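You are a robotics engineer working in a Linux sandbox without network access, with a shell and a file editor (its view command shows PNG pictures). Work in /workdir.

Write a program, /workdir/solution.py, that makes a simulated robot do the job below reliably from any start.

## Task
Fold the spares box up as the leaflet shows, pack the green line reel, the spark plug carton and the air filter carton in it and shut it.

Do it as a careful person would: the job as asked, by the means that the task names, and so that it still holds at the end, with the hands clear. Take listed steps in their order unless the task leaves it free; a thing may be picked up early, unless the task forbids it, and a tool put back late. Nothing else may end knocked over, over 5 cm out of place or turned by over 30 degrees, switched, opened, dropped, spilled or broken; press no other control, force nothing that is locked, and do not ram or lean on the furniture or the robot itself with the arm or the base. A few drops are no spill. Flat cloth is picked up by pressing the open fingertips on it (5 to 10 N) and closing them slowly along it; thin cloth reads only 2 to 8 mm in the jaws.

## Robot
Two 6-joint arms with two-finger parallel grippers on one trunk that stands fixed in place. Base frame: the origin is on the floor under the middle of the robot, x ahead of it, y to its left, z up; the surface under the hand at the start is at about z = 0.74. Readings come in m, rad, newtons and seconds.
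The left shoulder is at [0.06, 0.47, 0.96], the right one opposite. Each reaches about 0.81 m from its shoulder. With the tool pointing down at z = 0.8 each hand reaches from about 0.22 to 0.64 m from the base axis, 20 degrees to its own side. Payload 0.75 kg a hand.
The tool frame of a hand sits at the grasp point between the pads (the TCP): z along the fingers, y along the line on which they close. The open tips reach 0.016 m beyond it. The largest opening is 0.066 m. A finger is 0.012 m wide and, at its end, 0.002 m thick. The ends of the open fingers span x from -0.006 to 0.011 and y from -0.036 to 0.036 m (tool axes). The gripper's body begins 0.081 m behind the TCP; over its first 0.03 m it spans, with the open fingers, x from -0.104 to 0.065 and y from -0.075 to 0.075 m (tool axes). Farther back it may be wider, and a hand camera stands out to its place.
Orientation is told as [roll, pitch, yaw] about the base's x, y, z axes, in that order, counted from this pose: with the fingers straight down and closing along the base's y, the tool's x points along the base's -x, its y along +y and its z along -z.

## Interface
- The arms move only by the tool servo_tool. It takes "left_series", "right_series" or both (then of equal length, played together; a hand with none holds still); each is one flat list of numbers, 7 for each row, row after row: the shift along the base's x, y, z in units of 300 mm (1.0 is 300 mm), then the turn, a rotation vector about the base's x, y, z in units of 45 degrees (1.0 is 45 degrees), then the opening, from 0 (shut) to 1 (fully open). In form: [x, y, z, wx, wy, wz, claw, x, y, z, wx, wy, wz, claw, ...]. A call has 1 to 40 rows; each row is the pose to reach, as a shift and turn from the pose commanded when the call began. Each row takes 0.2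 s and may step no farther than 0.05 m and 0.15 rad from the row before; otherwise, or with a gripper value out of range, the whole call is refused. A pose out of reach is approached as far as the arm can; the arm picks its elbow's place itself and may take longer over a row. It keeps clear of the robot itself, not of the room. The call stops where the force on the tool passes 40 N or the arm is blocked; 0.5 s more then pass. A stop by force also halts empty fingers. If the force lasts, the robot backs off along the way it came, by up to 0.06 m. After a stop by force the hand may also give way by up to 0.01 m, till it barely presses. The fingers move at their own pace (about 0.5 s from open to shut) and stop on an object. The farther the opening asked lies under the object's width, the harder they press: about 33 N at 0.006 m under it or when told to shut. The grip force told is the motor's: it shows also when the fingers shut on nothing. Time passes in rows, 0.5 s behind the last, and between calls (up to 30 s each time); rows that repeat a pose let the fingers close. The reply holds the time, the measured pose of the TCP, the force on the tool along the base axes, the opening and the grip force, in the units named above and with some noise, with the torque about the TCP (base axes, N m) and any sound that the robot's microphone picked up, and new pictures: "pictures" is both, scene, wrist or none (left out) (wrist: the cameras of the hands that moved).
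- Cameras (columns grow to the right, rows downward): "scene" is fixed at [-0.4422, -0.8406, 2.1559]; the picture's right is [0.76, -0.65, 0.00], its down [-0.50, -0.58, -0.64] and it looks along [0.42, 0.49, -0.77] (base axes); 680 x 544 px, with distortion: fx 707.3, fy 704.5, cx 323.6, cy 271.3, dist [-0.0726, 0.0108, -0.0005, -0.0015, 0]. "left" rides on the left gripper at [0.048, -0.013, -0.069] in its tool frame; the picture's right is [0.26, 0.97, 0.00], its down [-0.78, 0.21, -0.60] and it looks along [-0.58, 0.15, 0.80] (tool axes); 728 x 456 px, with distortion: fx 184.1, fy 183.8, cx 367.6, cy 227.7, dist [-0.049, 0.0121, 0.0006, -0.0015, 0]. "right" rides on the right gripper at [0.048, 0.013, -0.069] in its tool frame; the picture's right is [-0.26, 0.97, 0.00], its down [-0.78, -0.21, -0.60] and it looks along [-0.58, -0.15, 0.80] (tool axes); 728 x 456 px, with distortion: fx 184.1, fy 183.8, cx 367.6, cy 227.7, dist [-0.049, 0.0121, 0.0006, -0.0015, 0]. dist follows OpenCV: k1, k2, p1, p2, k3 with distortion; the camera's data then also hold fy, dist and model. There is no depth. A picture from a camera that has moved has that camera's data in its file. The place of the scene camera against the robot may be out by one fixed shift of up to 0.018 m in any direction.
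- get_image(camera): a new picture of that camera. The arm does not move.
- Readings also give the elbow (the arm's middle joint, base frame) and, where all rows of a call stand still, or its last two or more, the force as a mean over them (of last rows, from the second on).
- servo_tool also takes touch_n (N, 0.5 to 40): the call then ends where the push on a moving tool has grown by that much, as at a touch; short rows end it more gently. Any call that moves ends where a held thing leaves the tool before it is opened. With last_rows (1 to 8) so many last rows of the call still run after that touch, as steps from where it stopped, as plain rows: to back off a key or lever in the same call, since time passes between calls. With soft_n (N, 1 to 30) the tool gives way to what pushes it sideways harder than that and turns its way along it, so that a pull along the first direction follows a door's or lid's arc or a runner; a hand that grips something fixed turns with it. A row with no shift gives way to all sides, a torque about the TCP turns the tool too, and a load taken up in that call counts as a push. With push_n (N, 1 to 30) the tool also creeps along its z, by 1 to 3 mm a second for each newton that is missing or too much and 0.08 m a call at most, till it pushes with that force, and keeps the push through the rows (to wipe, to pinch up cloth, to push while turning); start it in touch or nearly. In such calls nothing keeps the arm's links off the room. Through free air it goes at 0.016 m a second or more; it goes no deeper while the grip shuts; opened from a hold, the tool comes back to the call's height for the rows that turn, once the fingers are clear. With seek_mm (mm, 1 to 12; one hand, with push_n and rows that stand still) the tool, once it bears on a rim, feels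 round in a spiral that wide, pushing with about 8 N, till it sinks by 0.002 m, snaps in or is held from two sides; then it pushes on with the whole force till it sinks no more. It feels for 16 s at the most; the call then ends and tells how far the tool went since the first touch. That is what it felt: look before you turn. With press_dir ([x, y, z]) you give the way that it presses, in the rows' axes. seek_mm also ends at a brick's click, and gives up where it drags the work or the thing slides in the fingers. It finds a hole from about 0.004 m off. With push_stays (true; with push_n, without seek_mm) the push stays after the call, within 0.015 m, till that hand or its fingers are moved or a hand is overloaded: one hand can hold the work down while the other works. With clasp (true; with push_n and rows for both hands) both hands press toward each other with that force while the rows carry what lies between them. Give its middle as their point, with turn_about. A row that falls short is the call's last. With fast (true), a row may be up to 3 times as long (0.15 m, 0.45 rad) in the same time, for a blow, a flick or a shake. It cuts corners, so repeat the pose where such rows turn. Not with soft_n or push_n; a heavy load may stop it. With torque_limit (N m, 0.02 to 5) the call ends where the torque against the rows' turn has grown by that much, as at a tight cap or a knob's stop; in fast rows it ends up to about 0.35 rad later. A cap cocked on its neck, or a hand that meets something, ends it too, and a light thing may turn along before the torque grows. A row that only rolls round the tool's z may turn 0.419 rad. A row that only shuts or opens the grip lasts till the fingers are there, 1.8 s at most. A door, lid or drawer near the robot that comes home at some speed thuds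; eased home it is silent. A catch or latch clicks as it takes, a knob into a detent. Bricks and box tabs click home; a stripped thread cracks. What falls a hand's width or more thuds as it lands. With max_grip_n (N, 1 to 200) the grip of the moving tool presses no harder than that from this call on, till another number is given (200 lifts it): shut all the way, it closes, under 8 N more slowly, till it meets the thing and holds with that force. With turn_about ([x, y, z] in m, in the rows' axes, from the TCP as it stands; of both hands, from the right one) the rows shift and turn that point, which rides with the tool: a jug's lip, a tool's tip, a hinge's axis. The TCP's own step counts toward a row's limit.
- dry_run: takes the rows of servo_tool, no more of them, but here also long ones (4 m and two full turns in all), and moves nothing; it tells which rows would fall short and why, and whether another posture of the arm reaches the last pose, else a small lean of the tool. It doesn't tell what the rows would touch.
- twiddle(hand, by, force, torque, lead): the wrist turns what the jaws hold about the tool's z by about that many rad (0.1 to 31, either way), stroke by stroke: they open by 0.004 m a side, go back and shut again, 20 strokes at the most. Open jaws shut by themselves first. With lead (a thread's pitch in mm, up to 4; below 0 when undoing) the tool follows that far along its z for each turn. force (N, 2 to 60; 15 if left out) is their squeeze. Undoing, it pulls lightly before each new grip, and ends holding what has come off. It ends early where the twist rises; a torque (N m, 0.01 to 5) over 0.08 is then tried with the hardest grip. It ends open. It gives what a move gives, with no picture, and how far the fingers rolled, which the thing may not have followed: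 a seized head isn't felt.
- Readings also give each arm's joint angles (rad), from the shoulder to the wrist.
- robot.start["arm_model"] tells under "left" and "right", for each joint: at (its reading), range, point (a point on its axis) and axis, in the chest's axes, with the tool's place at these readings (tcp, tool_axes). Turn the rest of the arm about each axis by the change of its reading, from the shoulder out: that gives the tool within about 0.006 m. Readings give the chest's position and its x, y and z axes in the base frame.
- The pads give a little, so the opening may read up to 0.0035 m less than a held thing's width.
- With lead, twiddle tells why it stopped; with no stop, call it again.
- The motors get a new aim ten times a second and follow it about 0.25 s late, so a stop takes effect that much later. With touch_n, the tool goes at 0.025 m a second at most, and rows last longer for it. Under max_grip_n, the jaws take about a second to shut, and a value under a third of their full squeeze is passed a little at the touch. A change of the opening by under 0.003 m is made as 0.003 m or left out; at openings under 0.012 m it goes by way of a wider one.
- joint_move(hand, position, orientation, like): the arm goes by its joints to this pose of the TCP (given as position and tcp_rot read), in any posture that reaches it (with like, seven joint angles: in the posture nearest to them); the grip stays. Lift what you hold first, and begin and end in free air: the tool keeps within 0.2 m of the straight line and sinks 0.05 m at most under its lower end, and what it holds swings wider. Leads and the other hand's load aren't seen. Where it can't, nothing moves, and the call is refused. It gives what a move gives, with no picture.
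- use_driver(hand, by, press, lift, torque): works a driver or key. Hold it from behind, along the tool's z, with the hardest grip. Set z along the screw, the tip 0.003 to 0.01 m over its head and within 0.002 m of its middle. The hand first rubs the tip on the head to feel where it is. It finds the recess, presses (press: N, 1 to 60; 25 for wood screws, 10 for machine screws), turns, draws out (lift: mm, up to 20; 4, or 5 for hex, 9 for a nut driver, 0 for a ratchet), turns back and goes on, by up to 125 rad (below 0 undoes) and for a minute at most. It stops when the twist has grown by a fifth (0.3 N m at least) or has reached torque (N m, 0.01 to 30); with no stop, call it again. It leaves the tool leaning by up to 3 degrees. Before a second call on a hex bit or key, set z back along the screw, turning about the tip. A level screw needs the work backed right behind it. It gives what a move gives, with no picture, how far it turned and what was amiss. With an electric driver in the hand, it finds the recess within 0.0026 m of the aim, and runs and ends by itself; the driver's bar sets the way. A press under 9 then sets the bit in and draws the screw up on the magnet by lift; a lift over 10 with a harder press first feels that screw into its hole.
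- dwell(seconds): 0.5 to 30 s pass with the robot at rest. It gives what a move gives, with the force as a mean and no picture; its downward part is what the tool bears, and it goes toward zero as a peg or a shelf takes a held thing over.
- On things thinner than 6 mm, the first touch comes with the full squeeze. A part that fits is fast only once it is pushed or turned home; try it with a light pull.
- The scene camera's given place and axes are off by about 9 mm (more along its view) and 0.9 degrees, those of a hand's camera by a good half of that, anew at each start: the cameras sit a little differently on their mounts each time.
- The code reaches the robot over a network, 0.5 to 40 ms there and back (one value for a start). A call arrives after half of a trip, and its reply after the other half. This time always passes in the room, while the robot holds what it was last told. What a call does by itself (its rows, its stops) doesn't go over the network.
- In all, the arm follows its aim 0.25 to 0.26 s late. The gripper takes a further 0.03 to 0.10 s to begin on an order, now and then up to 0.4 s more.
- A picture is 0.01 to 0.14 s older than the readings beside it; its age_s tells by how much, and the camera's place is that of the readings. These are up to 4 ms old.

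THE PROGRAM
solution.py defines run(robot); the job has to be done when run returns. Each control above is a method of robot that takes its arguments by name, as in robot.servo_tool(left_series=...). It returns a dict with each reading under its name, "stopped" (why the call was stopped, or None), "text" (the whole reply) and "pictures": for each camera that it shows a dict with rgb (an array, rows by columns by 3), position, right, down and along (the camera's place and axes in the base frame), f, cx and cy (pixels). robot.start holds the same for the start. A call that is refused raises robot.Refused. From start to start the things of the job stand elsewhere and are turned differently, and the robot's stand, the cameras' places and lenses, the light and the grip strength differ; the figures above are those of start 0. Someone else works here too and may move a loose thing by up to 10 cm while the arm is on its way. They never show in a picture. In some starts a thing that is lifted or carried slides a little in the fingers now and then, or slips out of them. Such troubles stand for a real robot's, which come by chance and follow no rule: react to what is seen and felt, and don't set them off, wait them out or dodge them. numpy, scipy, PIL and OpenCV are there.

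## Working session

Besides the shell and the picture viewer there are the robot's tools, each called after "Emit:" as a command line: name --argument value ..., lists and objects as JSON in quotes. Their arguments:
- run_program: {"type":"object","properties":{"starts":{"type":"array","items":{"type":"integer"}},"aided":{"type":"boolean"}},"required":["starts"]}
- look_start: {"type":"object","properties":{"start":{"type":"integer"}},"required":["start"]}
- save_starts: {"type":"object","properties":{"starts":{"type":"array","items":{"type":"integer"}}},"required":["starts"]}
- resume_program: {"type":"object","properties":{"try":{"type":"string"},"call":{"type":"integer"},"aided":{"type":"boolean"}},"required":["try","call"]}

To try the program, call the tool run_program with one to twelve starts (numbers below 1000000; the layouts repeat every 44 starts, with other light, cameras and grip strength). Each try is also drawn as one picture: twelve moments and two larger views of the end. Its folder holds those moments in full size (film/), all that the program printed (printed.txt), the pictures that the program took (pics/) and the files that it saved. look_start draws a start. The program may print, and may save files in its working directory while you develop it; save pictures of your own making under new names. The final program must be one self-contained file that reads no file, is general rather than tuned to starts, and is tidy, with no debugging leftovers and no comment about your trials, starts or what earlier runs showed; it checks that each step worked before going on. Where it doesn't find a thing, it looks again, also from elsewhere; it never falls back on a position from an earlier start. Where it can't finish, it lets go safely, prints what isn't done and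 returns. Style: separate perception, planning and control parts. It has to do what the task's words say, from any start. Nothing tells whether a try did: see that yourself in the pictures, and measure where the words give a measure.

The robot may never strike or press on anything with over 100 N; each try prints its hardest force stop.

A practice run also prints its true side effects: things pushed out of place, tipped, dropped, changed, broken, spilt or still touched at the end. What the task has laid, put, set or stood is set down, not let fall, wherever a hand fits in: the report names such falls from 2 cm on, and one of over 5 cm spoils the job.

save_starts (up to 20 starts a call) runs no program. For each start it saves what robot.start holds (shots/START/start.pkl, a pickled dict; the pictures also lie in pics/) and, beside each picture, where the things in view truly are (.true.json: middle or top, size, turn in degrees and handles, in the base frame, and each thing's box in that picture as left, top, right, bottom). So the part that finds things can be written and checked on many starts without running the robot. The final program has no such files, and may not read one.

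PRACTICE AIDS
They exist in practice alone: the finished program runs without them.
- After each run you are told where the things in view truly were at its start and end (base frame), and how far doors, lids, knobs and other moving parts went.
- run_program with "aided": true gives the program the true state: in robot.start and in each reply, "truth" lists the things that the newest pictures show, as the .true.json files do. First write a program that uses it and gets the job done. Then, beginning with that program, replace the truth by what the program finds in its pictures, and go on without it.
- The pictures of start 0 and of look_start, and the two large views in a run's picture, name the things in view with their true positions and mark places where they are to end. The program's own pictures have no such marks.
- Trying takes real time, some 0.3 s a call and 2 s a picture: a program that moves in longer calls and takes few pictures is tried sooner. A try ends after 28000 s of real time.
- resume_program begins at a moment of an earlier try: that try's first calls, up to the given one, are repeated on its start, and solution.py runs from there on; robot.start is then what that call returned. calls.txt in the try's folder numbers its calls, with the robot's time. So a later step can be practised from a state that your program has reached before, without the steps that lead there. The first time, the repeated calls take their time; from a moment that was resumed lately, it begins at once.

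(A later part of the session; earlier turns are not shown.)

Emit:
run_program --starts '[224,226,228,229,231,233,234,237,239,240,241,242]' --aided false

```text
start 224: the program ran to its end; ended at 1029 s after 598 calls; force stops 0; side effects: none; picture: runs/104_start224/film.png
truly, at the start (base frame, m): spares box middle [0.344, -0.099, 0.741], turned -167.0 degrees; green line reel middle [0.259, 0.156, 0.749], turned -105.0 degrees; spares box inside top [0.344, -0.101, 0.743], turned -167.0 degrees; spark plug carton middle [0.339, 0.193, 0.749], turned -78.0 degrees; air filter carton middle [0.423, 0.146, 0.748], turned -80.0 degrees; spares box inner wall middle [0.312, 0.043, 0.741], turned to 0.0 degrees (shut 90.0, open 0.0); spares box left front ear middle [0.425, 0.018, 0.741], turned to -0.0 degrees (shut 90.0, open 0.0); spares box wall top middle [0.318, 0.018, 0.741], turned to -0.0 degrees (shut 90.0, open 0.0); spares box front wall middle [0.324, -0.007, 0.741], turned to -0.0 degrees (shut 90.0, open 0.0); spares box right side middle [0.242, -0.122, 0.741], turned to 0.0 degrees (shut 90.0, open 0.0); spares box right front ear middle [0.221, -0.027, 0.741], turned to -0.0 degrees (shut 90.0, open 0.0); spares box right back ear middle [0.263, -0.213, 0.741], turned to 0.0 degrees (shut 90.0, open 0.0); spares box back wall middle [0.364, -0.191, 0.741], turned to -0.0 degrees (shut 90.0, open 0.0); spares box left side middle [0.446, -0.077, 0.741], turned to 0.0 degrees (shut 90.0, open 0.0); spares box right lid wing middle [0.293, -0.301, 0.741], turned to 0.0 degrees (shut 90.0, open 0.0); spares box lid middle [0.384, -0.278, 0.741], turned to -0.0 degrees (shut 90.0, open 0.0)
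truly, at the end (base frame, m): spares box middle [0.343, 0.033, 0.741], turned -169.0 degrees; spares box inside top [0.343, 0.032, 0.743], turned -169.0 degrees; spares box wall top middle [0.33, 0.101, 0.787], turned to 88.4 degrees (shut 90.0, open 0.0); spares box front wall middle [0.329, 0.104, 0.764], turned to 89.4 degrees (shut 90.0, open 0.0); spares box inner wall middle [0.331, 0.097, 0.765], turned to 90.7 degrees (shut 90.0, open 0.0); spares box lid flap middle [0.332, 0.092, 0.762], turned to 84.3 degrees (shut 90.0, open 0.0); spares box right front ear middle [0.278, 0.09, 0.764], turned to 89.6 degrees (shut 90.0, open 0.0); spares box lid middle [0.345, 0.026, 0.783], turned to 95.3 degrees (shut 90.0, open 0.0); spares box back wall middle [0.357, -0.038, 0.764], turned to 87.4 degrees (shut 90.0, open 0.0); spares box left side middle [0.423, 0.049, 0.764], turned to 91.6 degrees (shut 90.0, open 0.0); spares box right lid wing middle [0.271, 0.014, 0.766], turned to 98.0 degrees (shut 90.0, open 0.0); spares box right side middle [0.263, 0.017, 0.764], turned to 89.7 degrees (shut 90.0, open 0.0); spares box leaflet middle [0.602, -0.172, 0.873], turned -81.0 degrees; orange t-shirt middle [0.484, -0.572, 0.777], its own corners (two of the hem, then the upper outer ends) [[0.413, -0.571, 0.741], [0.483, -0.558, 0.742], [0.536, -0.661, 0.741], [0.435, -0.497, 0.742]], the middle of its top edge [0.573, -0.583, 0.745], 18% lying open
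truly, parts that move: spares box inner wall turns from 90 (shut) to 0 (open) degrees: 0 at the start, -0.1 to 121 on the way, 90.7 at the end; spares box left front ear turns from 90 (shut) to 0 (open) degrees: -0 at the start, -16.7 to 148.9 on the way, 89.6 at the end; spares box wall top turns from 90 (shut) to 0 (open) degrees: -0 at the start, -0.1 to 90.3 on the way, 88.4 at the end; spares box front wall turns from 90 (shut) to 0 (open) degrees: -0 at the start, -0 to 90.6 on the way, 89.4 at the end; spares box right side turns from 90 (shut) to 0 (open) degrees: 0 at the start, 0 to 145.2 on the way, 89.7 at the end; spares box right front ear turns from 90 (shut) to 0 (open) degrees: -0 at the start, -25.3 to 151.3 on the way, 89.6 at the end; spares box right back ear turns from 90 (shut) to 0 (open) degrees: 0 at the start, -25.3 to 160.1 on the way, 89.4 at the end; spares box back wall turns from 90 (shut) to 0 (open) degrees: -0 at the start, -0.8 to 90.7 on the way, 87.4 at the end

start 226: the program ran to its end; ended at 986 s after 557 calls; force stops 0; side effects: none; picture: runs/104_start226/film.png
truly, at the start (base frame, m): spares box middle [0.389, -0.115, 0.741], turned 160.0 degrees; green line reel middle [0.283, 0.154, 0.749], turned -98.0 degrees; spares box inside top [0.388, -0.116, 0.743], turned 160.0 degrees; spark plug carton middle [0.36, 0.172, 0.749], turned -104.0 degrees; air filter carton middle [0.493, 0.149, 0.748], turned -110.0 degrees; spares box right side middle [0.291, -0.079, 0.741], turned to 0.0 degrees (shut 90.0, open 0.0); spares box right back ear middle [0.259, -0.166, 0.741], turned to 0.0 degrees (shut 90.0, open 0.0); spares box back wall middle [0.356, -0.203, 0.741], turned to -0.0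 degrees (shut 90.0, open 0.0); spares box front wall middle [0.422, -0.026, 0.741], turned to -0.0 degrees (shut 90.0, open 0.0); spares box right front ear middle [0.325, 0.012, 0.741], turned to -0.0 degrees (shut 90.0, open 0.0); spares box wall top middle [0.431, -0.002, 0.741], turned to -0.0 degrees (shut 90.0, open 0.0); spares box inner wall middle [0.44, 0.022, 0.741], turned to 0.0 degrees (shut 90.0, open 0.0); spares box left side middle [0.487, -0.151, 0.741], turned to 0.0 degrees (shut 90.0, open 0.0); spares box right lid wing middle [0.236, -0.257, 0.741], turned to 0.0 degrees (shut 90.0, open 0.0); spares box lid middle [0.325, -0.287, 0.741], turned to -0.0 degrees (shut 90.0, open 0.0); spares box left back ear middle [0.454, -0.239, 0.741], turned to 0.0 degrees (shut 90.0, open 0.0)
truly, at the end (base frame, m): spares box middle [0.346, 0.015, 0.741], turned -172.0 degrees; spares box inside top [0.346, 0.013, 0.743], turned -172.0 degrees; spares box wall top middle [0.336, 0.083, 0.787], turned to 90.2 degrees (shut 90.0, open 0.0); spares box front wall middle [0.335, 0.086, 0.764], turned to 89.4 degrees (shut 90.0, open 0.0); spares box inner wall middle [0.337, 0.079, 0.764], turned to 88.9 degrees (shut 90.0, open 0.0); spares box lid flap middle [0.337, 0.075, 0.762], turned to 84.2 degrees (shut 90.0, open 0.0); spares box right front ear middle [0.283, 0.075, 0.764], turned to 89.6 degrees (shut 90.0, open 0.0); spares box lid middle [0.347, 0.008, 0.783], turned to 95.4 degrees (shut 90.0, open 0.0); spares box back wall middle [0.357, -0.057, 0.764], turned to 87.4 degrees (shut 90.0, open 0.0); spares box left side middle [0.426, 0.027, 0.764], turned to 91.6 degrees (shut 90.0, open 0.0); spares box right lid wing middle [0.272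, -0.001, 0.766], turned to 94.5 degrees (shut 90.0, open 0.0); spares box right side middle [0.265, 0.003, 0.764], turned to 89.7 degrees (shut 90.0, open 0.0); spares box leaflet middle [0.652, -0.194, 0.873], turned -86.0 degrees; orange t-shirt middle [0.534, -0.572, 0.777], its own corners (two of the hem, then the upper outer ends) [[0.462, -0.571, 0.741], [0.533, -0.558, 0.742], [0.586, -0.661, 0.741], [0.485, -0.498, 0.742]], the middle of its top edge [0.623, -0.583, 0.745], 18% lying open
truly, parts that move: spares box right side turns from 90 (shut) to 0 (open) degrees: 0 at the start, 0 to 145.9 on the way, 89.7 at the end; spares box right back ear turns from 90 (shut) to 0 (open) degrees: 0 at the start, -27.2 to 160.1 on the way, 89.5 at the end; spares box back wall turns from 90 (shut) to 0 (open) degrees: -0 at the start, -0.1 to 90.7 on the way, 87.4 at the end; spares box front wall turns from 90 (shut) to 0 (open) degrees: -0 at the start, -0 to 90.7 on the way, 89.4 at the end; spares box right front ear turns from 90 (shut) to 0 (open) degrees: -0 at the start, -27.3 to 150.7 on the way, 89.6 at the end; spares box wall top turns from 90 (shut) to 0 (open) degrees: -0 at the start, -0.1 to 93.7 on the way, 90.2 at the end; spares box inner wall turns from 90 (shut) to 0 (open) degrees: 0 at the start, 0 to 123.4 on the way, 88.9 at the end; spares box left side turns from 90 (shut) to 0 (open) degrees: 0 at the start, 0 to 140.6 on the way, 91.6 at the end

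start 228: the program ran to its end; ended at 990 s after 572 calls; force stops 0; side effects: none; picture: runs/104_start228/film.png
truly, at the start (base frame, m): spares box middle [0.425, -0.163, 0.741], turned -169.0 degrees; green line reel middle [0.348, 0.196, 0.749], turned -109.0 degrees; spares box inside top [0.425, -0.165, 0.743], turned -169.0 degrees; spark plug carton middle [0.446, 0.175, 0.749], turned -116.0 degrees; air filter carton middle [0.539, 0.202, 0.748], turned -74.0 degrees; spares box right front ear middle [0.304, -0.088, 0.741], turned to -0.0 degrees (shut 90.0, open 0.0); spares box front wall middle [0.407, -0.071, 0.741], turned to -0.0 degrees (shut 90.0, open 0.0); spares box right side middle [0.323, -0.183, 0.741], turned to 0.0 degrees (shut 90.0, open 0.0); spares box wall top middle [0.402, -0.045, 0.741], turned to -0.0 degrees (shut 90.0, open 0.0); spares box inner wall middle [0.397, -0.02, 0.741], turned to 0.0 degrees (shut 90.0, open 0.0); spares box right back ear middle [0.341, -0.275, 0.741], turned to 0.0 degrees (shut 90.0, open 0.0); spares box left front ear middle [0.509, -0.048, 0.741], turned to -0.0 degrees (shut 90.0, open 0.0); spares box back wall middle [0.443, -0.256, 0.741], turned to -0.0 degrees (shut 90.0, open 0.0); spares box left side middle [0.527, -0.143, 0.741], turned to 0.0 degrees (shut 90.0, open 0.0); spares box left back ear middle [0.545, -0.235, 0.741], turned to 0.0 degrees (shut 90.0, open 0.0); spares box right lid wing middle [0.369, -0.364, 0.741], turned to 0.0 degrees (shut 90.0, open 0.0)
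truly, at the end (base frame, m): spares box middle [0.374, 0.028, 0.741], turned -174.0 degrees; spares box inside top [0.374, 0.027, 0.743], turned -174.0 degrees; spares box wall top middle [0.366, 0.096, 0.786], turned to 90.9 degrees (shut 90.0, open 0.0); spares box front wall middle [0.366, 0.1, 0.764], turned to 89.4 degrees (shut 90.0, open 0.0); spares box inner wall middle [0.367, 0.093, 0.764], turned to 88.2 degrees (shut 90.0, open 0.0); spares box lid flap middle [0.367, 0.088, 0.762], turned to 84.2 degrees (shut 90.0, open 0.0); spares box lid middle [0.374, 0.021, 0.783], turned to 95.4 degrees (shut 90.0, open 0.0); spares box back wall middle [0.382, -0.044, 0.764], turned to 87.4 degrees (shut 90.0, open 0.0); spares box left side middle [0.454, 0.037, 0.764], turned to 91.6 degrees (shut 90.0, open 0.0); spares box right side middle [0.293, 0.02, 0.764], turned to 91.5 degrees (shut 90.0, open 0.0); spares box right lid wing middle [0.3, 0.015, 0.766], turned to 96.3 degrees (shut 90.0, open 0.0); spares box leaflet middle [0.737, -0.16, 0.873], turned -86.0 degrees
truly, parts that move: spares box right front ear turns from 90 (shut) to 0 (open) degrees: -0 at the start, -25.4 to 150.2 on the way, 89.6 at the end; spares box front wall turns from 90 (shut) to 0 (open) degrees: -0 at the start, -0 to 90.7 on the way, 89.4 at the end; spares box right side turns from 90 (shut) to 0 (open) degrees: 0 at the start, 0 to 145.2 on the way, 91.5 at the end; spares box wall top turns from 90 (shut) to 0 (open) degrees: -0 at the start, -0.1 to 93.8 on the way, 90.9 at the end; spares box inner wall turns from 90 (shut) to 0 (open) degrees: 0 at the start, 0 to 123.6 on the way, 88.2 at the end; spares box right back ear turns from 90 (shut) to 0 (open)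 degrees: 0 at the start, -25.4 to 160.4 on the way, 89.9 at the end; spares box left front ear turns from 90 (shut) to 0 (open) degrees: -0 at the start, -16 to 150.2 on the way, 89.6 at the end; spares box back wall turns from 90 (shut) to 0 (open) degrees: -0 at the start, -0.6 to 90.7 on the way, 87.4 at the end

start 229: the program ran to its end; ended at 1017 s after 577 calls; force stops 0; side effects: none; picture: runs/104_start229/film.png
truly, at the start (base frame, m): spares box middle [0.371, -0.195, 0.741], turned -176.0 degrees; green line reel middle [0.293, 0.111, 0.749], turned -118.0 degrees; spares box inside top [0.371, -0.197, 0.743], turned -176.0 degrees; spark plug carton middle [0.37, 0.153, 0.749], turned -113.0 degrees; air filter carton middle [0.46, 0.116, 0.748], turned -76.0 degrees; spares box front wall middle [0.364, -0.101, 0.741], turned to -0.0 degrees (shut 90.0, open 0.0); spares box left side middle [0.475, -0.188, 0.741], turned to 0.0 degrees (shut 90.0, open 0.0); spares box back wall middle [0.377, -0.289, 0.741], turned to -0.0 degrees (shut 90.0, open 0.0); spares box right side middle [0.267, -0.202, 0.741], turned to 0.0 degrees (shut 90.0, open 0.0); spares box wall top middle [0.363, -0.075, 0.741], turned to -0.0 degrees (shut 90.0, open 0.0); spares box left front ear middle [0.468, -0.092, 0.741], turned to -0.0 degrees (shut 90.0, open 0.0); spares box inner wall middle [0.361, -0.05, 0.741], turned to 0.0 degrees (shut 90.0, open 0.0); spares box right front ear middle [0.26, -0.106, 0.741], turned to -0.0 degrees (shut 90.0, open 0.0); spares box left back ear middle [0.481, -0.282, 0.741], turned to 0.0 degrees (shut 90.0, open 0.0); spares box right back ear middle [0.273, -0.296, 0.741], turned to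 0.0 degrees (shut 90.0, open 0.0); spares box leaflet middle [0.645, -0.176, 0.873], turned -91.0 degrees
truly, at the end (base frame, m): spares box middle [0.334, -0.003, 0.741], turned -166.0 degrees; spares box inside top [0.335, -0.005, 0.743], turned -166.0 degrees; spares box wall top middle [0.318, 0.064, 0.787], turned to 90.0 degrees (shut 90.0, open 0.0); spares box front wall middle [0.317, 0.067, 0.764], turned to 89.4 degrees (shut 90.0, open 0.0); spares box inner wall middle [0.319, 0.06, 0.764], turned to 89.1 degrees (shut 90.0, open 0.0); spares box lid flap middle [0.32, 0.055, 0.762], turned to 84.3 degrees (shut 90.0, open 0.0); spares box lid middle [0.336, -0.01, 0.783], turned to 95.3 degrees (shut 90.0, open 0.0); spares box back wall middle [0.351, -0.074, 0.764], turned to 87.4 degrees (shut 90.0, open 0.0); spares box left side middle [0.413, 0.016, 0.764], turned to 91.6 degrees (shut 90.0, open 0.0); spares box right lid wing middle [0.262, -0.026, 0.766], turned to 95.4 degrees (shut 90.0, open 0.0); spares box right side middle [0.255, -0.022, 0.764], turned to 91.0 degrees (shut 90.0, open 0.0); spares box leaflet middle [0.645, -0.176, 0.873], turned -91.0 degrees
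truly, parts that move: spares box front wall turns from 90 (shut) to 0 (open) degrees: -0 at the start, -0 to 90.7 on the way, 89.4 at the end; spares box left side turns from 90 (shut) to 0 (open) degrees: 0 at the start, 0 to 141.9 on the way, 91.6 at the end; spares box back wall turns from 90 (shut) to 0 (open) degrees: -0 at the start, -0.5 to 90.7 on the way, 87.4 at the end; spares box right side turns from 90 (shut) to 0 (open) degrees: 0 at the start, 0 to 147.3 on the way, 91 at the end; spares box wall top turns from 90 (shut) to 0 (open) degrees: -0 at the start, -0.1 to 92.9 on the way, 90 at the end; spares box left front ear turns from 90 (shut) to 0 (open) degrees: -0 at the start, -16 to 148.4 on the way, 89.6 at the end; spares box inner wall turns from 90 (shut) to 0 (open) degrees: 0 at the start, 0 to 121.6 on the way, 89.1 at the end; spares box right front ear turns from 90 (shut) to 0 (open) degrees: -0 at the start, -30.8 to 150.4 on the way, 89.6 at the end

start 231: the program ran to its end; ended at 994 s after 570 calls; force stops 0; side effects: none; picture: runs/104_start231/film.png
truly, at the start (base frame, m): spares box middle [0.333, -0.069, 0.741], turned 170.0 degrees; green line reel middle [0.23, 0.14, 0.749], turned -102.0 degrees; spares box inside top [0.332, -0.071, 0.743], turned 170.0 degrees; spark plug carton middle [0.345, 0.21, 0.749], turned -102.0 degrees; air filter carton middle [0.443, 0.18, 0.748], turned -87.0 degrees; spares box back wall middle [0.316, -0.162, 0.741], turned to -0.0 degrees (shut 90.0, open 0.0); spares box left side middle [0.435, -0.088, 0.741], turned to 0.0 degrees (shut 90.0, open 0.0); spares box left back ear middle [0.418, -0.18, 0.741], turned to 0.0 degrees (shut 90.0,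 open 0.0); spares box front wall middle [0.35, 0.023, 0.741], turned to -0.0 degrees (shut 90.0, open 0.0); spares box right side middle [0.23, -0.051, 0.741], turned to 0.0 degrees (shut 90.0, open 0.0); spares box right back ear middle [0.214, -0.143, 0.741], turned to 0.0 degrees (shut 90.0, open 0.0); spares box wall top middle [0.354, 0.049, 0.741], turned to -0.0 degrees (shut 90.0, open 0.0); spares box left front ear middle [0.453, 0.007, 0.741], turned to -0.0 degrees (shut 90.0, open 0.0); spares box lid middle [0.3, -0.25, 0.741], turned to -0.0 degrees (shut 90.0, open 0.0); spares box leaflet middle [0.598, -0.159, 0.873], turned -100.0 degrees; spares box right front ear middle [0.248, 0.045, 0.741], turned to -0.0 degrees (shut 90.0, open 0.0)
truly, at the end (base frame, m): spares box middle [0.368, 0.033, 0.741], turned -175.0 degrees; spares box inside top [0.368, 0.031, 0.743], turned -175.0 degrees; spares box wall top middle [0.362, 0.101, 0.786], turned to 91.8 degrees (shut 90.0, open 0.0); spares box front wall middle [0.362, 0.104, 0.764], turned to 89.4 degrees (shut 90.0, open 0.0); spares box inner wall middle [0.362, 0.097, 0.764], turned to 87.3 degrees (shut 90.0, open 0.0); spares box lid flap middle [0.363, 0.093, 0.762], turned to 84.7 degrees (shut 90.0, open 0.0); spares box right front ear middle [0.309, 0.096, 0.764], turned to 89.6 degrees (shut 90.0, open 0.0); spares box lid middle [0.369, 0.026, 0.783], turned to 95.0 degrees (shut 90.0, open 0.0); spares box back wall middle [0.375, -0.039, 0.764], turned to 87.8 degrees (shut 90.0, open 0.0); spares box right back ear middle [0.319, -0.04, 0.764], turned to 89.4 degrees (shut 90.0, open 0.0); spares box left side middle [0.449, 0.04, 0.764], turned to 91.6 degrees (shut 90.0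, open 0.0); spares box right lid wing middle [0.293, 0.021, 0.766], turned to 94.7 degrees (shut 90.0, open 0.0); spares box right side middle [0.287, 0.025, 0.764], turned to 89.6 degrees (shut 90.0, open 0.0); spares box leaflet middle [0.598, -0.159, 0.873], turned -100.0 degrees; orange t-shirt middle [0.484, -0.572, 0.777], its own corners (two of the hem, then the upper outer ends) [[0.412, -0.571, 0.741], [0.483, -0.558, 0.742], [0.536, -0.661, 0.741], [0.435, -0.498, 0.742]], the middle of its top edge [0.573, -0.583, 0.745], 18% lying open
truly, parts that move: spares box back wall turns from 90 (shut) to 0 (open) degrees: -0 at the start, -0.6 to 90.7 on the way, 87.8 at the end; spares box left side turns from 90 (shut) to 0 (open) degrees: 0 at the start, 0 to 143 on the way, 91.6 at the end; spares box left back ear turns from 90 (shut) to 0 (open) degrees: 0 at the start, -19.2 to 158.8 on the way, 90 at the end; spares box front wall turns from 90 (shut) to 0 (open) degrees: -0 at the start, -0 to 90.7 on the way, 89.4 at the end; spares box right side turns from 90 (shut) to 0 (open) degrees: 0 at the start, 0 to 146.7 on the way, 89.6 at the end; spares box right back ear turns from 90 (shut) to 0 (open) degrees: 0 at the start, -27.9 to 161.3 on the way, 89.4 at the end; spares box wall top turns from 90 (shut) to 0 (open) degrees: -0 at the start, -0 to 93.7 on the way, 91.8 at the end; spares box left front ear turns from 90 (shut) to 0 (open) degrees: -0 at the start, -19.3 to 148.8 on the way, 89.6 at the end

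start 233: the program ran to its end; ended at 1015 s after 560 calls; force stops 0; side effects: none; picture: runs/104_start233/film.png
truly, at the start (base frame, m): spares box middle [0.375, -0.196, 0.741], turned 167.0 degrees; green line reel middle [0.277, 0.146, 0.749], turned -105.0 degrees; spares box inside top [0.374, -0.198, 0.743], turned 167.0 degrees; spark plug carton middle [0.369, 0.103, 0.749], turned -73.0 degrees; air filter carton middle [0.46, 0.105, 0.748], turned -82.0 degrees; spares box right side middle [0.273, -0.173, 0.741], turned to 0.0 degrees (shut 90.0, open 0.0); spares box right front ear middle [0.295, -0.078, 0.741], turned to -0.0 degrees (shut 90.0, open 0.0); spares box front wall middle [0.396, -0.104, 0.741], turned to -0.0 degrees (shut 90.0, open 0.0); spares box wall top middle [0.402, -0.079, 0.741], turned to -0.0 degrees (shut 90.0, open 0.0); spares box right back ear middle [0.253, -0.264, 0.741], turned to 0.0 degrees (shut 90.0, open 0.0); spares box back wall middle [0.354, -0.288, 0.741], turned to -0.0 degrees (shut 90.0, open 0.0); spares box inner wall middle [0.407, -0.054, 0.741], turned to 0.0 degrees (shut 90.0, open 0.0); spares box left side middle [0.476, -0.219, 0.741], turned to 0.0 degrees (shut 90.0, open 0.0); spares box left front ear middle [0.498, -0.125, 0.741], turned to -0.0 degrees (shut 90.0, open 0.0); spares box left back ear middle [0.455, -0.31, 0.741], turned to 0.0 degrees (shut 90.0, open 0.0); spares box right lid wing middle [0.242, -0.356, 0.741], turned to 0.0 degrees (shut 90.0, open 0.0)
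truly, at the end (base frame, m): spares box inside top [0.325, -0.001, 0.743], turned -164.0 degrees; spares box wall top middle [0.306, 0.067, 0.787], turned to 88.2 degrees (shut 90.0, open 0.0); spares box front wall middle [0.305, 0.07, 0.764], turned to 89.4 degrees (shut 90.0, open 0.0); spares box inner wall middle [0.307, 0.063, 0.765], turned to 90.9 degrees (shut 90.0, open 0.0); spares box lid flap middle [0.308, 0.059, 0.762], turned to 84.2 degrees (shut 90.0, open 0.0); spares box lid middle [0.327, -0.006, 0.783], turned to 95.4 degrees (shut 90.0, open 0.0); spares box left side middle [0.402, 0.023, 0.764], turned to 91.6 degrees (shut 90.0, open 0.0); spares box back wall middle [0.344, -0.069, 0.764], turned to 87.4 degrees (shut 90.0, open 0.0); spares box right lid wing middle [0.253, -0.025, 0.766], turned to 94.3 degrees (shut 90.0, open 0.0); spares box right side middle [0.247, -0.021, 0.764], turned to 91.6 degrees (shut 90.0, open 0.0); spares box leaflet middle [0.636, -0.165, 0.873], turned -92.0 degrees
truly, parts that move: spares box right side turns from 90 (shut) to 0 (open) degrees: 0 at the start, 0 to 145.8 on the way, 91.6 at the end; spares box right front ear turns from 90 (shut) to 0 (open) degrees: -0 at the start, -26.9 to 151.4 on the way, 89.6 at the end; spares box front wall turns from 90 (shut) to 0 (open) degrees: -0 at the start, -0 to 90.6 on the way, 89.4 at the end; spares box wall top turns from 90 (shut) to 0 (open) degrees: -0 at the start, -0.8 to 90.3 on the way, 88.2 at the end; spares box right back ear turns from 90 (shut) to 0 (open) degrees: 0 at the start, -26.9 to 160.5 on the way, 89.5 at the end; spares box back wall turns from 90 (shut) to 0 (open) degrees: -0 at the start, -0.6 to 90.7 on the way, 87.4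 at the end; spares box inner wall turns from 90 (shut) to 0 (open) degrees: 0 at the start, -0.1 to 121.8 on the way, 90.9 at the end; spares box left side turns from 90 (shut) to 0 (open) degrees: 0 at the start, 0 to 142.2 on the way, 91.6 at the end

start 234: the program ran to its end; ended at 1044 s after 615 calls; force stops 0; side effects: none; picture: runs/104_start234/film.png
truly, at the start (base frame, m): spares box middle [0.477, -0.182, 0.741], turned -169.0 degrees; green line reel middle [0.391, 0.086, 0.749], turned -128.0 degrees; spares box inside top [0.477, -0.183, 0.743], turned -169.0 degrees; spark plug carton middle [0.504, 0.061, 0.749], turned -73.0 degrees; air filter carton middle [0.589, 0.062, 0.748], turned -61.0 degrees; spares box right side middle [0.374, -0.202, 0.741], turned to 0.0 degrees (shut 90.0, open 0.0); spares box right back ear middle [0.392, -0.293, 0.741], turned to 0.0 degrees (shut 90.0, open 0.0); spares box right front ear middle [0.356, -0.106, 0.741], turned to -0.0 degrees (shut 90.0, open 0.0); spares box back wall middle [0.495, -0.274, 0.741], turned to -0.0 degrees (shut 90.0, open 0.0); spares box front wall middle [0.459, -0.089, 0.741], turned to -0.0 degrees (shut 90.0, open 0.0); spares box wall top middle [0.454, -0.064, 0.741], turned to -0.0 degrees (shut 90.0, open 0.0); spares box right lid wing middle [0.42, -0.382, 0.741], turned to 0.0 degrees (shut 90.0, open 0.0); spares box inner wall middle [0.449, -0.039, 0.741], turned to 0.0 degrees (shut 90.0, open 0.0); spares box lid middle [0.512, -0.362, 0.741], turned to -0.0 degrees (shut 90.0, open 0.0); spares box left side middle [0.579, -0.162, 0.741], turned to 0.0 degrees (shut 90.0, open 0.0); spares box left back ear middle [0.596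, -0.254, 0.741], turned to 0.0 degrees (shut 90.0, open 0.0)
truly, at the end (base frame, m): spares box inside top [0.384, 0.024, 0.743], turned -167.0 degrees; spares box wall top middle [0.369, 0.093, 0.787], turned to 87.8 degrees (shut 90.0, open 0.0); spares box front wall middle [0.368, 0.096, 0.764], turned to 89.4 degrees (shut 90.0, open 0.0); spares box inner wall middle [0.369, 0.089, 0.765], turned to 91.3 degrees (shut 90.0, open 0.0); spares box lid flap middle [0.371, 0.085, 0.762], turned to 84.2 degrees (shut 90.0, open 0.0); spares box lid middle [0.386, 0.019, 0.783], turned to 95.4 degrees (shut 90.0, open 0.0); spares box back wall middle [0.4, -0.045, 0.764], turned to 87.4 degrees (shut 90.0, open 0.0); spares box left side middle [0.463, 0.044, 0.764], turned to 91.6 degrees (shut 90.0, open 0.0); spares box right side middle [0.305, 0.008, 0.764], turned to 91.6 degrees (shut 90.0, open 0.0); spares box right lid wing middle [0.311, 0.004, 0.766], turned to 92.9 degrees (shut 90.0, open 0.0); spares box leaflet middle [0.738, -0.281, 0.873], turned -89.0 degrees
truly, parts that move: spares box right side turns from 90 (shut) to 0 (open) degrees: 0 at the start, 0 to 143.8 on the way, 91.6 at the end; spares box right back ear turns from 90 (shut) to 0 (open) degrees: 0 at the start, -21.5 to 161 on the way, 89.6 at the end; spares box right front ear turns from 90 (shut) to 0 (open) degrees: -0 at the start, -21.6 to 151 on the way, 89.6 at the end; spares box back wall turns from 90 (shut) to 0 (open) degrees: -0 at the start, -0.1 to 90.7 on the way, 87.4 at the end; spares box front wall turns from 90 (shut) to 0 (open) degrees: -0 at the start, -0 to 90.7 on the way, 89.4 at the end; spares box wall top turns from 90 (shut) to 0 (open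) degrees: -0 at the start, -0.1 to 91.2 on the way, 87.8 at the end; spares box right lid wing turns from 90 (shut) to 0 (open) degrees: 0 at the start, 0 to 159.8 on the way, 92.9 at the end; spares box inner wall turns from 90 (shut) to 0 (open) degrees: 0 at the start, -0.1 to 122.7 on the way, 91.3 at the end

start 237: the program ran to its end; ended at 1062 s after 618 calls; force stops 0; side effects: none; picture: runs/104_start237/film.png
truly, at the start (base frame, m): spares box middle [0.487, -0.263, 0.741], turned -176.0 degrees; green line reel middle [0.363, 0.049, 0.749], turned -74.0 degrees; spares box inside top [0.487, -0.265, 0.743], turned -176.0 degrees; spark plug carton middle [0.458, 0.109, 0.749], turned -65.0 degrees; air filter carton middle [0.592, 0.073, 0.748], turned -102.0 degrees; spares box right side middle [0.383, -0.27, 0.741], turned to 0.0 degrees (shut 90.0, open 0.0); spares box right back ear middle [0.389, -0.363, 0.741], turned to 0.0 degrees (shut 90.0, open 0.0); spares box back wall middle [0.493, -0.358, 0.741], turned to -0.0 degrees (shut 90.0, open 0.0); spares box right front ear middle [0.377, -0.173, 0.741], turned to -0.0 degrees (shut 90.0, open 0.0); spares box right lid wing middle [0.404, -0.455, 0.741], turned to 0.0 degrees (shut 90.0, open 0.0); spares box front wall middle [0.481, -0.169, 0.741], turned to -0.0 degrees (shut 90.0, open 0.0); spares box wall top middle [0.479, -0.144, 0.741], turned to -0.0 degrees (shut 90.0, open 0.0); spares box lid middle [0.498, -0.446, 0.741], turned to -0.0 degrees (shut 90.0, open 0.0); spares box inner wall middle [0.478, -0.118, 0.741], turned to 0.0 degrees (shut 90.0, open 0.0); spares box left side middle [0.591, -0.257, 0.741], turned to 0.0 degrees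 (shut 90.0, open 0.0); spares box left back ear middle [0.596, -0.351, 0.741], turned to 0.0 degrees (shut 90.0, open 0.0)
truly, at the end (base frame, m): spares box inside top [0.401, 0.004, 0.743], turned -179.0 degrees; spares box wall top middle [0.399, 0.075, 0.787], turned to 87.7 degrees (shut 90.0, open 0.0); spares box front wall middle [0.399, 0.078, 0.764], turned to 89.4 degrees (shut 90.0, open 0.0); spares box inner wall middle [0.399, 0.071, 0.765], turned to 91.4 degrees (shut 90.0, open 0.0); spares box lid flap middle [0.399, 0.066, 0.762], turned to 84.2 degrees (shut 90.0, open 0.0); spares box lid middle [0.401, -0.001, 0.783], turned to 95.4 degrees (shut 90.0, open 0.0); spares box back wall middle [0.403, -0.067, 0.764], turned to 87.4 degrees (shut 90.0, open 0.0); spares box left side middle [0.482, 0.008, 0.764], turned to 91.6 degrees (shut 90.0, open 0.0); spares box right side middle [0.32, 0.004, 0.764], turned to 91.0 degrees (shut 90.0, open 0.0); spares box right lid wing middle [0.326, -0.001, 0.766], turned to 95.8 degrees (shut 90.0, open 0.0); spares box leaflet middle [0.769, -0.231, 0.873], turned -80.0 degrees
truly, parts that move: spares box right side turns from 90 (shut) to 0 (open) degrees: 0 at the start, 0 to 147.2 on the way, 91 at the end; spares box right back ear turns from 90 (shut) to 0 (open) degrees: 0 at the start, -30 to 161.1 on the way, 89.4 at the end; spares box back wall turns from 90 (shut) to 0 (open) degrees: -0 at the start, -0.1 to 90.7 on the way, 87.4 at the end; spares box right front ear turns from 90 (shut) to 0 (open) degrees: -0 at the start, -30 to 150.4 on the way, 89.6 at the end; spares box right lid wing turns from 90 (shut) to 0 (open) degrees: 0 at the start, 0 to 165.5 on the way, 95.8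 at the end; spares box front wall turns from 90 (shut) to 0 (open) degrees: -0 at the start, -0 to 90.6 on the way, 89.4 at the end; spares box wall top turns from 90 (shut) to 0 (open) degrees: -0 at the start, -0.1 to 88.9 on the way, 87.7 at the end; spares box lid turns from 90 (shut) to 0 (open) degrees: -0 at the start, -0.2 to 95.5 on the way, 95.4 at the end

start 239: the program ran to its end; ended at 997 s after 553 calls; force stops 0; side effects: none; picture: runs/104_start239/film.png
truly, at the start (base frame, m): spares box middle [0.379, -0.126, 0.741], turned -168.0 degrees; green line reel middle [0.262, 0.166, 0.749], turned -124.0 degrees; spares box inside top [0.379, -0.128, 0.743], turned -168.0 degrees; spark plug carton middle [0.407, 0.168, 0.749], turned -89.0 degrees; air filter carton middle [0.469, 0.198, 0.748], turned -56.0 degrees; spares box front wall middle [0.359, -0.034, 0.741], turned to -0.0 degrees (shut 90.0, open 0.0); spares box right side middle [0.277, -0.149, 0.741], turned to 0.0 degrees (shut 90.0, open 0.0); spares box wall top middle [0.353, -0.009, 0.741], turned to -0.0 degrees (shut 90.0, open 0.0); spares box right front ear middle [0.257, -0.054, 0.741], turned to -0.0 degrees (shut 90.0, open 0.0); spares box inner wall middle [0.348, 0.016, 0.741], turned to 0.0 degrees (shut 90.0, open 0.0); spares box back wall middle [0.399, -0.219, 0.741], turned to -0.0 degrees (shut 90.0, open 0.0); spares box left side middle [0.481, -0.104, 0.741], turned to 0.0 degrees (shut 90.0, open 0.0); spares box right back ear middle [0.297, -0.24, 0.741], turned to 0.0 degrees (shut 90.0, open 0.0); spares box left front ear middle [0.46, -0.01, 0.741], turned to -0.0 degrees (shut 90.0, open 0.0); spares box left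 back ear middle [0.5, -0.196, 0.741], turned to 0.0 degrees (shut 90.0, open 0.0); spares box leaflet middle [0.636, -0.128, 0.873], turned -87.0 degrees
truly, at the end (base frame, m): spares box middle [0.356, 0.026, 0.741], turned -168.0 degrees; spares box inside top [0.356, 0.024, 0.743], turned -168.0 degrees; spares box wall top middle [0.342, 0.093, 0.787], turned to 90.0 degrees (shut 90.0, open 0.0); spares box front wall middle [0.341, 0.096, 0.764], turned to 89.4 degrees (shut 90.0, open 0.0); spares box inner wall middle [0.342, 0.089, 0.764], turned to 89.3 degrees (shut 90.0, open 0.0); spares box lid flap middle [0.343, 0.084, 0.762], turned to 83.9 degrees (shut 90.0, open 0.0); spares box back wall middle [0.371, -0.046, 0.764], turned to 87.4 degrees (shut 90.0, open 0.0); spares box lid middle [0.357, 0.019, 0.783], turned to 95.4 degrees (shut 90.0, open 0.0); spares box left side middle [0.435, 0.042, 0.764], turned to 91.6 degrees (shut 90.0, open 0.0); spares box right lid wing middle [0.283, 0.005, 0.766], turned to 95.2 degrees (shut 90.0, open 0.0); spares box right side middle [0.277, 0.009, 0.764], turned to 91.6 degrees (shut 90.0, open 0.0); spares box leaflet middle [0.636, -0.128, 0.873], turned -87.0 degrees; orange t-shirt middle [0.534, -0.572, 0.777], its own corners (two of the hem, then the upper outer ends) [[0.462, -0.571, 0.741], [0.533, -0.558, 0.742], [0.586, -0.661, 0.741], [0.485, -0.498, 0.742]], the middle of its top edge [0.623, -0.583, 0.745], 18% lying open
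truly, parts that move: spares box front wall turns from 90 (shut) to 0 (open) degrees: -0 at the start, -0 to 90.7 on the way, 89.4 at the end; spares box right side turns from 90 (shut) to 0 (open) degrees: 0 at the start, 0 to 146.9 on the way, 91.6 at the end; spares box wall top turns from 90 (shut) to 0 (open) degrees: -0 at the start, -0.3 to 92.7 on the way, 90 at the end; spares box right front ear turns from 90 (shut) to 0 (open) degrees: -0 at the start, -28.8 to 150.1 on the way, 89.6 at the end; spares box inner wall turns from 90 (shut) to 0 (open) degrees: 0 at the start, 0 to 121.4 on the way, 89.3 at the end; spares box back wall turns from 90 (shut) to 0 (open) degrees: -0 at the start, -0.4 to 90.7 on the way, 87.4 at the end; spares box left side turns from 90 (shut) to 0 (open) degrees: 0 at the start, 0 to 141.5 on the way, 91.6 at the end; spares box right back ear turns from 90 (shut) to 0 (open) degrees: 0 at the start, -28.7 to 160.8 on the way, 89.5 at the end

start 240: the program ran to its end; ended at 1001 s after 563 calls; force stops 0; side effects: none; picture: runs/104_start240/film.png
truly, at the start (base frame, m): spares box middle [0.385, -0.232, 0.741], turned 158.0 degrees; green line reel middle [0.299, 0.049, 0.749], turned -89.0 degrees; spares box inside top [0.384, -0.234, 0.743], turned 158.0 degrees; spark plug carton middle [0.364, 0.062, 0.749], turned -61.0 degrees; air filter carton middle [0.441, 0.073, 0.748], turned -85.0 degrees; spares box back wall middle [0.35, -0.32, 0.741], turned to -0.0 degrees (shut 90.0, open 0.0); spares box front wall middle [0.42, -0.144, 0.741], turned to -0.0 degrees (shut 90.0, open 0.0); spares box left side middle [0.482, -0.27, 0.741], turned to 0.0 degrees (shut 90.0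, open 0.0); spares box right side middle [0.288, -0.194, 0.741], turned to 0.0 degrees (shut 90.0, open 0.0); spares box right front ear middle [0.324, -0.104, 0.741], turned to -0.0 degrees (shut 90.0, open 0.0); spares box wall top middle [0.429, -0.12, 0.741], turned to -0.0 degrees (shut 90.0, open 0.0); spares box inner wall middle [0.439, -0.097, 0.741], turned to 0.0 degrees (shut 90.0, open 0.0); spares box left back ear middle [0.447, -0.357, 0.741], turned to 0.0 degrees (shut 90.0, open 0.0); spares box right back ear middle [0.254, -0.281, 0.741], turned to 0.0 degrees (shut 90.0, open 0.0); spares box left front ear middle [0.517, -0.18, 0.741], turned to -0.0 degrees (shut 90.0, open 0.0); spares box lid middle [0.318, -0.402, 0.741], turned to -0.0 degrees (shut 90.0, open 0.0)
truly, at the end (base frame, m): spares box middle [0.351, 0.031, 0.741], turned -169.0 degrees; spares box inside top [0.351, 0.029, 0.743], turned -169.0 degrees; spares box wall top middle [0.338, 0.098, 0.787], turned to 89.0 degrees (shut 90.0, open 0.0); spares box front wall middle [0.337, 0.102, 0.764], turned to 89.4 degrees (shut 90.0, open 0.0); spares box inner wall middle [0.339, 0.095, 0.764], turned to 90.1 degrees (shut 90.0, open 0.0); spares box lid flap middle [0.339, 0.09, 0.762], turned to 84.1 degrees (shut 90.0, open 0.0); spares box right front ear middle [0.287, 0.088, 0.763], turned to 89.6 degrees (shut 90.0, open 0.0); spares box back wall middle [0.365, -0.04, 0.764], turned to 87.4 degrees (shut 90.0, open 0.0); spares box lid middle [0.352, 0.024, 0.783], turned to 95.4 degrees (shut 90.0, open 0.0); spares box left side middle [0.43, 0.046, 0.764], turned to 91.6 degrees (shut 90.0, open 0.0); spares box right lid wing middle [0.278, 0.012, 0.766],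 turned to 94.7 degrees (shut 90.0, open 0.0); spares box right side middle [0.271, 0.016, 0.764], turned to 91.5 degrees (shut 90.0, open 0.0); spares box leaflet middle [0.676, -0.255, 0.873], turned -84.0 degrees
truly, parts that move: spares box back wall turns from 90 (shut) to 0 (open) degrees: -0 at the start, -0.4 to 90.7 on the way, 87.4 at the end; spares box front wall turns from 90 (shut) to 0 (open) degrees: -0 at the start, -0 to 90.6 on the way, 89.4 at the end; spares box left side turns from 90 (shut) to 0 (open) degrees: 0 at the start, 0 to 142.6 on the way, 91.6 at the end; spares box right side turns from 90 (shut) to 0 (open) degrees: 0 at the start, 0 to 145.3 on the way, 91.5 at the end; spares box right front ear turns from 90 (shut) to 0 (open) degrees: -0 at the start, -25.6 to 150.9 on the way, 89.6 at the end; spares box wall top turns from 90 (shut) to 0 (open) degrees: -0 at the start, -0.1 to 90.5 on the way, 89 at the end; spares box inner wall turns from 90 (shut) to 0 (open) degrees: 0 at the start, 0 to 121.4 on the way, 90.1 at the end; spares box left back ear turns from 90 (shut) to 0 (open) degrees: 0 at the start, -18.1 to 159.8 on the way, 89.5 at the end

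start 241: the program ran to its end; ended at 975 s after 543 calls; force stops 0; side effects: none; picture: runs/104_start241/film.png
truly, at the start (base frame, m): spares box middle [0.4, -0.118, 0.741], turned -174.0 degrees; green line reel middle [0.28, 0.144, 0.749], turned -100.0 degrees; spares box inside top [0.4, -0.119, 0.743], turned -174.0 degrees; spark plug carton middle [0.389, 0.135, 0.749], turned -110.0 degrees; air filter carton middle [0.477, 0.136, 0.748], turned -58.0 degrees; spares box right side middle [0.296, -0.128, 0.741], turned to 0.0 degrees (shut 90.0, open 0.0); spares box right back ear middle [0.306, -0.221, 0.741], turned to 0.0 degrees (shut 90.0, open 0.0); spares box right front ear middle [0.286, -0.032, 0.741], turned to -0.0 degrees (shut 90.0, open 0.0); spares box back wall middle [0.41, -0.211, 0.741], turned to -0.0 degrees (shut 90.0, open 0.0); spares box front wall middle [0.39, -0.024, 0.741], turned to -0.0 degrees (shut 90.0, open 0.0); spares box wall top middle [0.387, 0.002, 0.741], turned to -0.0 degrees (shut 90.0, open 0.0); spares box inner wall middle [0.385, 0.027, 0.741], turned to 0.0 degrees (shut 90.0, open 0.0); spares box left side middle [0.503, -0.107, 0.741], turned to 0.0 degrees (shut 90.0, open 0.0); spares box right lid wing middle [0.326, -0.312, 0.741], turned to 0.0 degrees (shut 90.0, open 0.0); spares box lid middle [0.419, -0.3, 0.741], turned to -0.0 degrees (shut 90.0, open 0.0); spares box left back ear middle [0.513, -0.2, 0.741], turned to 0.0 degrees (shut 90.0, open 0.0)
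truly, at the end (base frame, m): spares box middle [0.354, 0.007, 0.741], turned -172.0 degrees; spares box inside top [0.354, 0.006, 0.743], turned -172.0 degrees; spares box wall top middle [0.344, 0.075, 0.787], turned to 90.5 degrees (shut 90.0, open 0.0); spares box front wall middle [0.344, 0.079, 0.764], turned to 89.4 degrees (shut 90.0, open 0.0); spares box inner wall middle [0.345, 0.072, 0.764], turned to 88.6 degrees (shut 90.0, open 0.0); spares box lid flap middle [0.345, 0.067, 0.762], turned to 84.2 degrees (shut 90.0, open 0.0); spares box right front ear middle [0.292, 0.068, 0.763], turned to 89.6 degrees (shut 90.0, open 0.0); spares box lid middle [0.355, 0.001, 0.783], turned to 95.4 degrees (shut 90.0, open 0.0); spares box back wall middle [0.364, -0.064, 0.764], turned to 87.4 degrees (shut 90.0, open 0.0); spares box left side middle [0.434, 0.019, 0.764], turned to 91.6 degrees (shut 90.0, open 0.0); spares box right side middle [0.274, -0.004, 0.764], turned to 91.6 degrees (shut 90.0, open 0.0); spares box right lid wing middle [0.28, -0.008, 0.766], turned to 94.8 degrees (shut 90.0, open 0.0); spares box leaflet middle [0.644, -0.157, 0.873], turned -82.0 degrees; orange t-shirt middle [0.534, -0.572, 0.777], its own corners (two of the hem, then the upper outer ends) [[0.462, -0.571, 0.741], [0.533, -0.558, 0.742], [0.586, -0.661, 0.741], [0.485, -0.498, 0.742]], the middle of its top edge [0.623, -0.583, 0.745], 18% lying open
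truly, parts that move: spares box right side turns from 90 (shut) to 0 (open) degrees: 0 at the start, 0 to 144.8 on the way, 91.6 at the end; spares box right back ear turns from 90 (shut) to 0 (open) degrees: 0 at the start, -24.1 to 161 on the way, 89.7 at the end; spares box right front ear turns from 90 (shut) to 0 (open) degrees: -0 at the start, -24.2 to 150.3 on the way, 89.6 at the end; spares box back wall turns from 90 (shut) to 0 (open) degrees: -0 at the start, -0.6 to 90.7 on the way, 87.4 at the end; spares box front wall turns from 90 (shut) to 0 (open) degrees: -0 at the start, -0 to 90.6 on the way, 89.4 at the end; spares box wall top turns from 90 (shut) to 0 (open) degrees: -0 at the start, -0 to 91.7 on the way, 90.5 at the end; spares box inner wall turns from 90 (shut) to 0 (open) degrees: 0 at the start, 0 to 121.2 on the way, 88.6 at the end; spares box left side turns from 90 (shut) to 0 (open) degrees: 0 at the start, 0 to 142.6 on the way, 91.6 at the end

start 242: the program ran to its end; ended at 967 s after 542 calls; force stops 0; side effects: none; picture: runs/104_start242/film.png
truly, at the start (base frame, m): spares box middle [0.352, -0.207, 0.741], turned -179.0 degrees; green line reel middle [0.261, 0.115, 0.749], turned -86.0 degrees; spares box inside top [0.352, -0.209, 0.743], turned -179.0 degrees; spark plug carton middle [0.358, 0.157, 0.749], turned -101.0 degrees; air filter carton middle [0.434, 0.141, 0.748], turned -105.0 degrees; spares box front wall middle [0.35, -0.113, 0.741], turned to -0.0 degrees (shut 90.0, open 0.0); spares box wall top middle [0.349, -0.087, 0.741], turned to -0.0 degrees (shut 90.0, open 0.0); spares box inner wall middle [0.348, -0.062, 0.741], turned to 0.0 degrees (shut 90.0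, open 0.0); spares box right front ear middle [0.246, -0.113, 0.741], turned to -0.0 degrees (shut 90.0, open 0.0); spares box right side middle [0.247, -0.21, 0.741], turned to -0.0 degrees (shut 90.0, open 0.0); spares box left front ear middle [0.454, -0.108, 0.741], turned to -0.0 degrees (shut 90.0, open 0.0); spares box left side middle [0.456, -0.205, 0.741], turned to 0.0 degrees (shut 90.0, open 0.0); spares box back wall middle [0.354, -0.302, 0.741], turned to -0.0 degrees (shut 90.0, open 0.0); spares box right back ear middle [0.25, -0.303, 0.741], turned to 0.0 degrees (shut 90.0, open 0.0); spares box left back ear middle [0.458, -0.299, 0.741], turned to 0.0 degrees (shut 90.0, open 0.0); spares box leaflet middle [0.623, -0.196, 0.873], turned -101.0 degrees
truly, at the end (base frame, m): spares box inside top [0.358, 0.021, 0.743], turned -175.0 degrees; spares box wall top middle [0.352, 0.091, 0.787], turned to 87.7 degrees (shut 90.0, open 0.0); spares box front wall middle [0.352, 0.094, 0.764], turned to 89.4 degrees (shut 90.0, open 0.0); spares box inner wall middle [0.352, 0.087, 0.765], turned to 91.4 degrees (shut 90.0, open 0.0); spares box lid flap middle [0.353, 0.083, 0.762], turned to 84.2 degrees (shut 90.0, open 0.0); spares box back wall middle [0.363, -0.05, 0.764], turned to 87.4 degrees (shut 90.0, open 0.0); spares box lid middle [0.358, 0.016, 0.783], turned to 95.4 degrees (shut 90.0, open 0.0); spares box left side middle [0.438, 0.029, 0.764], turned to 91.6 degrees (shut 90.0, open 0.0); spares box right side middle [0.277, 0.016, 0.764], turned to 90.9 degrees (shut 90.0, open 0.0); spares box right lid wing middle [0.283, 0.012, 0.766], turned to 95.5 degrees (shut 90.0, open 0.0); spares box leaflet middle [0.623, -0.196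, 0.873], turned -101.0 degrees
truly, parts that move: spares box front wall turns from 90 (shut) to 0 (open) degrees: -0 at the start, -0 to 90.6 on the way, 89.4 at the end; spares box wall top turns from 90 (shut) to 0 (open) degrees: -0 at the start, -0.5 to 90.8 on the way, 87.7 at the end; spares box inner wall turns from 90 (shut) to 0 (open) degrees: 0 at the start, 0 to 120.8 on the way, 91.4 at the end; spares box right front ear turns from 90 (shut) to 0 (open) degrees: -0 at the start, -38.1 to 151.4 on the way, 89.6 at the end; spares box right side turns from 90 (shut) to 0 (open) degrees: -0 at the start, -0 to 149.1 on the way, 90.9 at the end; spares box left front ear turns from 90 (shut) to 0 (open) degrees: -0 at the start, -15.9 to 148.8 on the way, 89.6 at the end; spares box left side turns from 90 (shut) to 0 (open) degrees: 0 at the start, 0 to 141.8 on the way, 91.6 at the end; spares box back wall turns from 90 (shut) to 0 (open) degrees: -0 at the start, -0.4 to 90.7 on the way, 87.4 at the end
```

```bash
cd /workdir && cmp solution.py x/final_104.py && echo same; wc -c runs/104_*/printed.txt; for d in runs/104_*; do echo "$d dwells $(grep -c dwell $d/calls.txt) jumps $(grep -c joint_move $d/calls.txt) calls $(wc -l < $d/calls.txt)"; done; cat verify.py; python3 verify.py 104
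```

```text
same
0 runs/104_start224/printed.txt
0 runs/104_start226/printed.txt
0 runs/104_start228/printed.txt
0 runs/104_start229/printed.txt
0 runs/104_start231/printed.txt
0 runs/104_start233/printed.txt
0 runs/104_start234/printed.txt
0 runs/104_start237/printed.txt
0 runs/104_start239/printed.txt
0 runs/104_start240/printed.txt
0 runs/104_start241/printed.txt
0 runs/104_start242/printed.txt
0 total
runs/104_start224 dwells 13 jumps 3 calls 598
runs/104_start226 dwells 13 jumps 3 calls 557
runs/104_start228 dwells 13 jumps 3 calls 572
runs/104_start229 dwells 13 jumps 3 calls 577
runs/104_start231 dwells 13 jumps 4 calls 570
runs/104_start233 dwells 13 jumps 3 calls 560
runs/104_start234 dwells 13 jumps 3 calls 615
runs/104_start237 dwells 13 jumps 3 calls 618
runs/104_start239 dwells 13 jumps 3 calls 553
runs/104_start240 dwells 13 jumps 3 calls 563
runs/104_start241 dwells 13 jumps 3 calls 543
runs/104_start242 dwells 13 jumps 3 calls 542
import sys,glob,cv2,numpy as np
rows=[]
for d in sorted(glob.glob('runs/%s_start*'%sys.argv[1])):
    ps=sorted(glob.glob(d+'/pics/*.png'),key=lambda p:int(p.split('/')[-1].split('_')[0]))
    a=cv2.imread(ps[-3])[::-1,::-1]; a=a[120:456,150:578]; a=cv2.resize(a,(320,251))
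    b=cv2.imread(sorted(glob.glob(d+'/film/*.png'))[-1]); b=cv2.resize(b,(320,251))
    t=np.ascontiguousarray(np.vstack([a,b])); cv2.putText(t,d.split('start')[1],(5,22),0,.8,(0,255,255),2); rows.append(t)
while len(rows)%5: rows.append(rows[0]*0)
cv2.imwrite('v/a.png',np.vstack([np.hstack(rows[i:i+5]) for i in range(0,len(rows),5)]))
```

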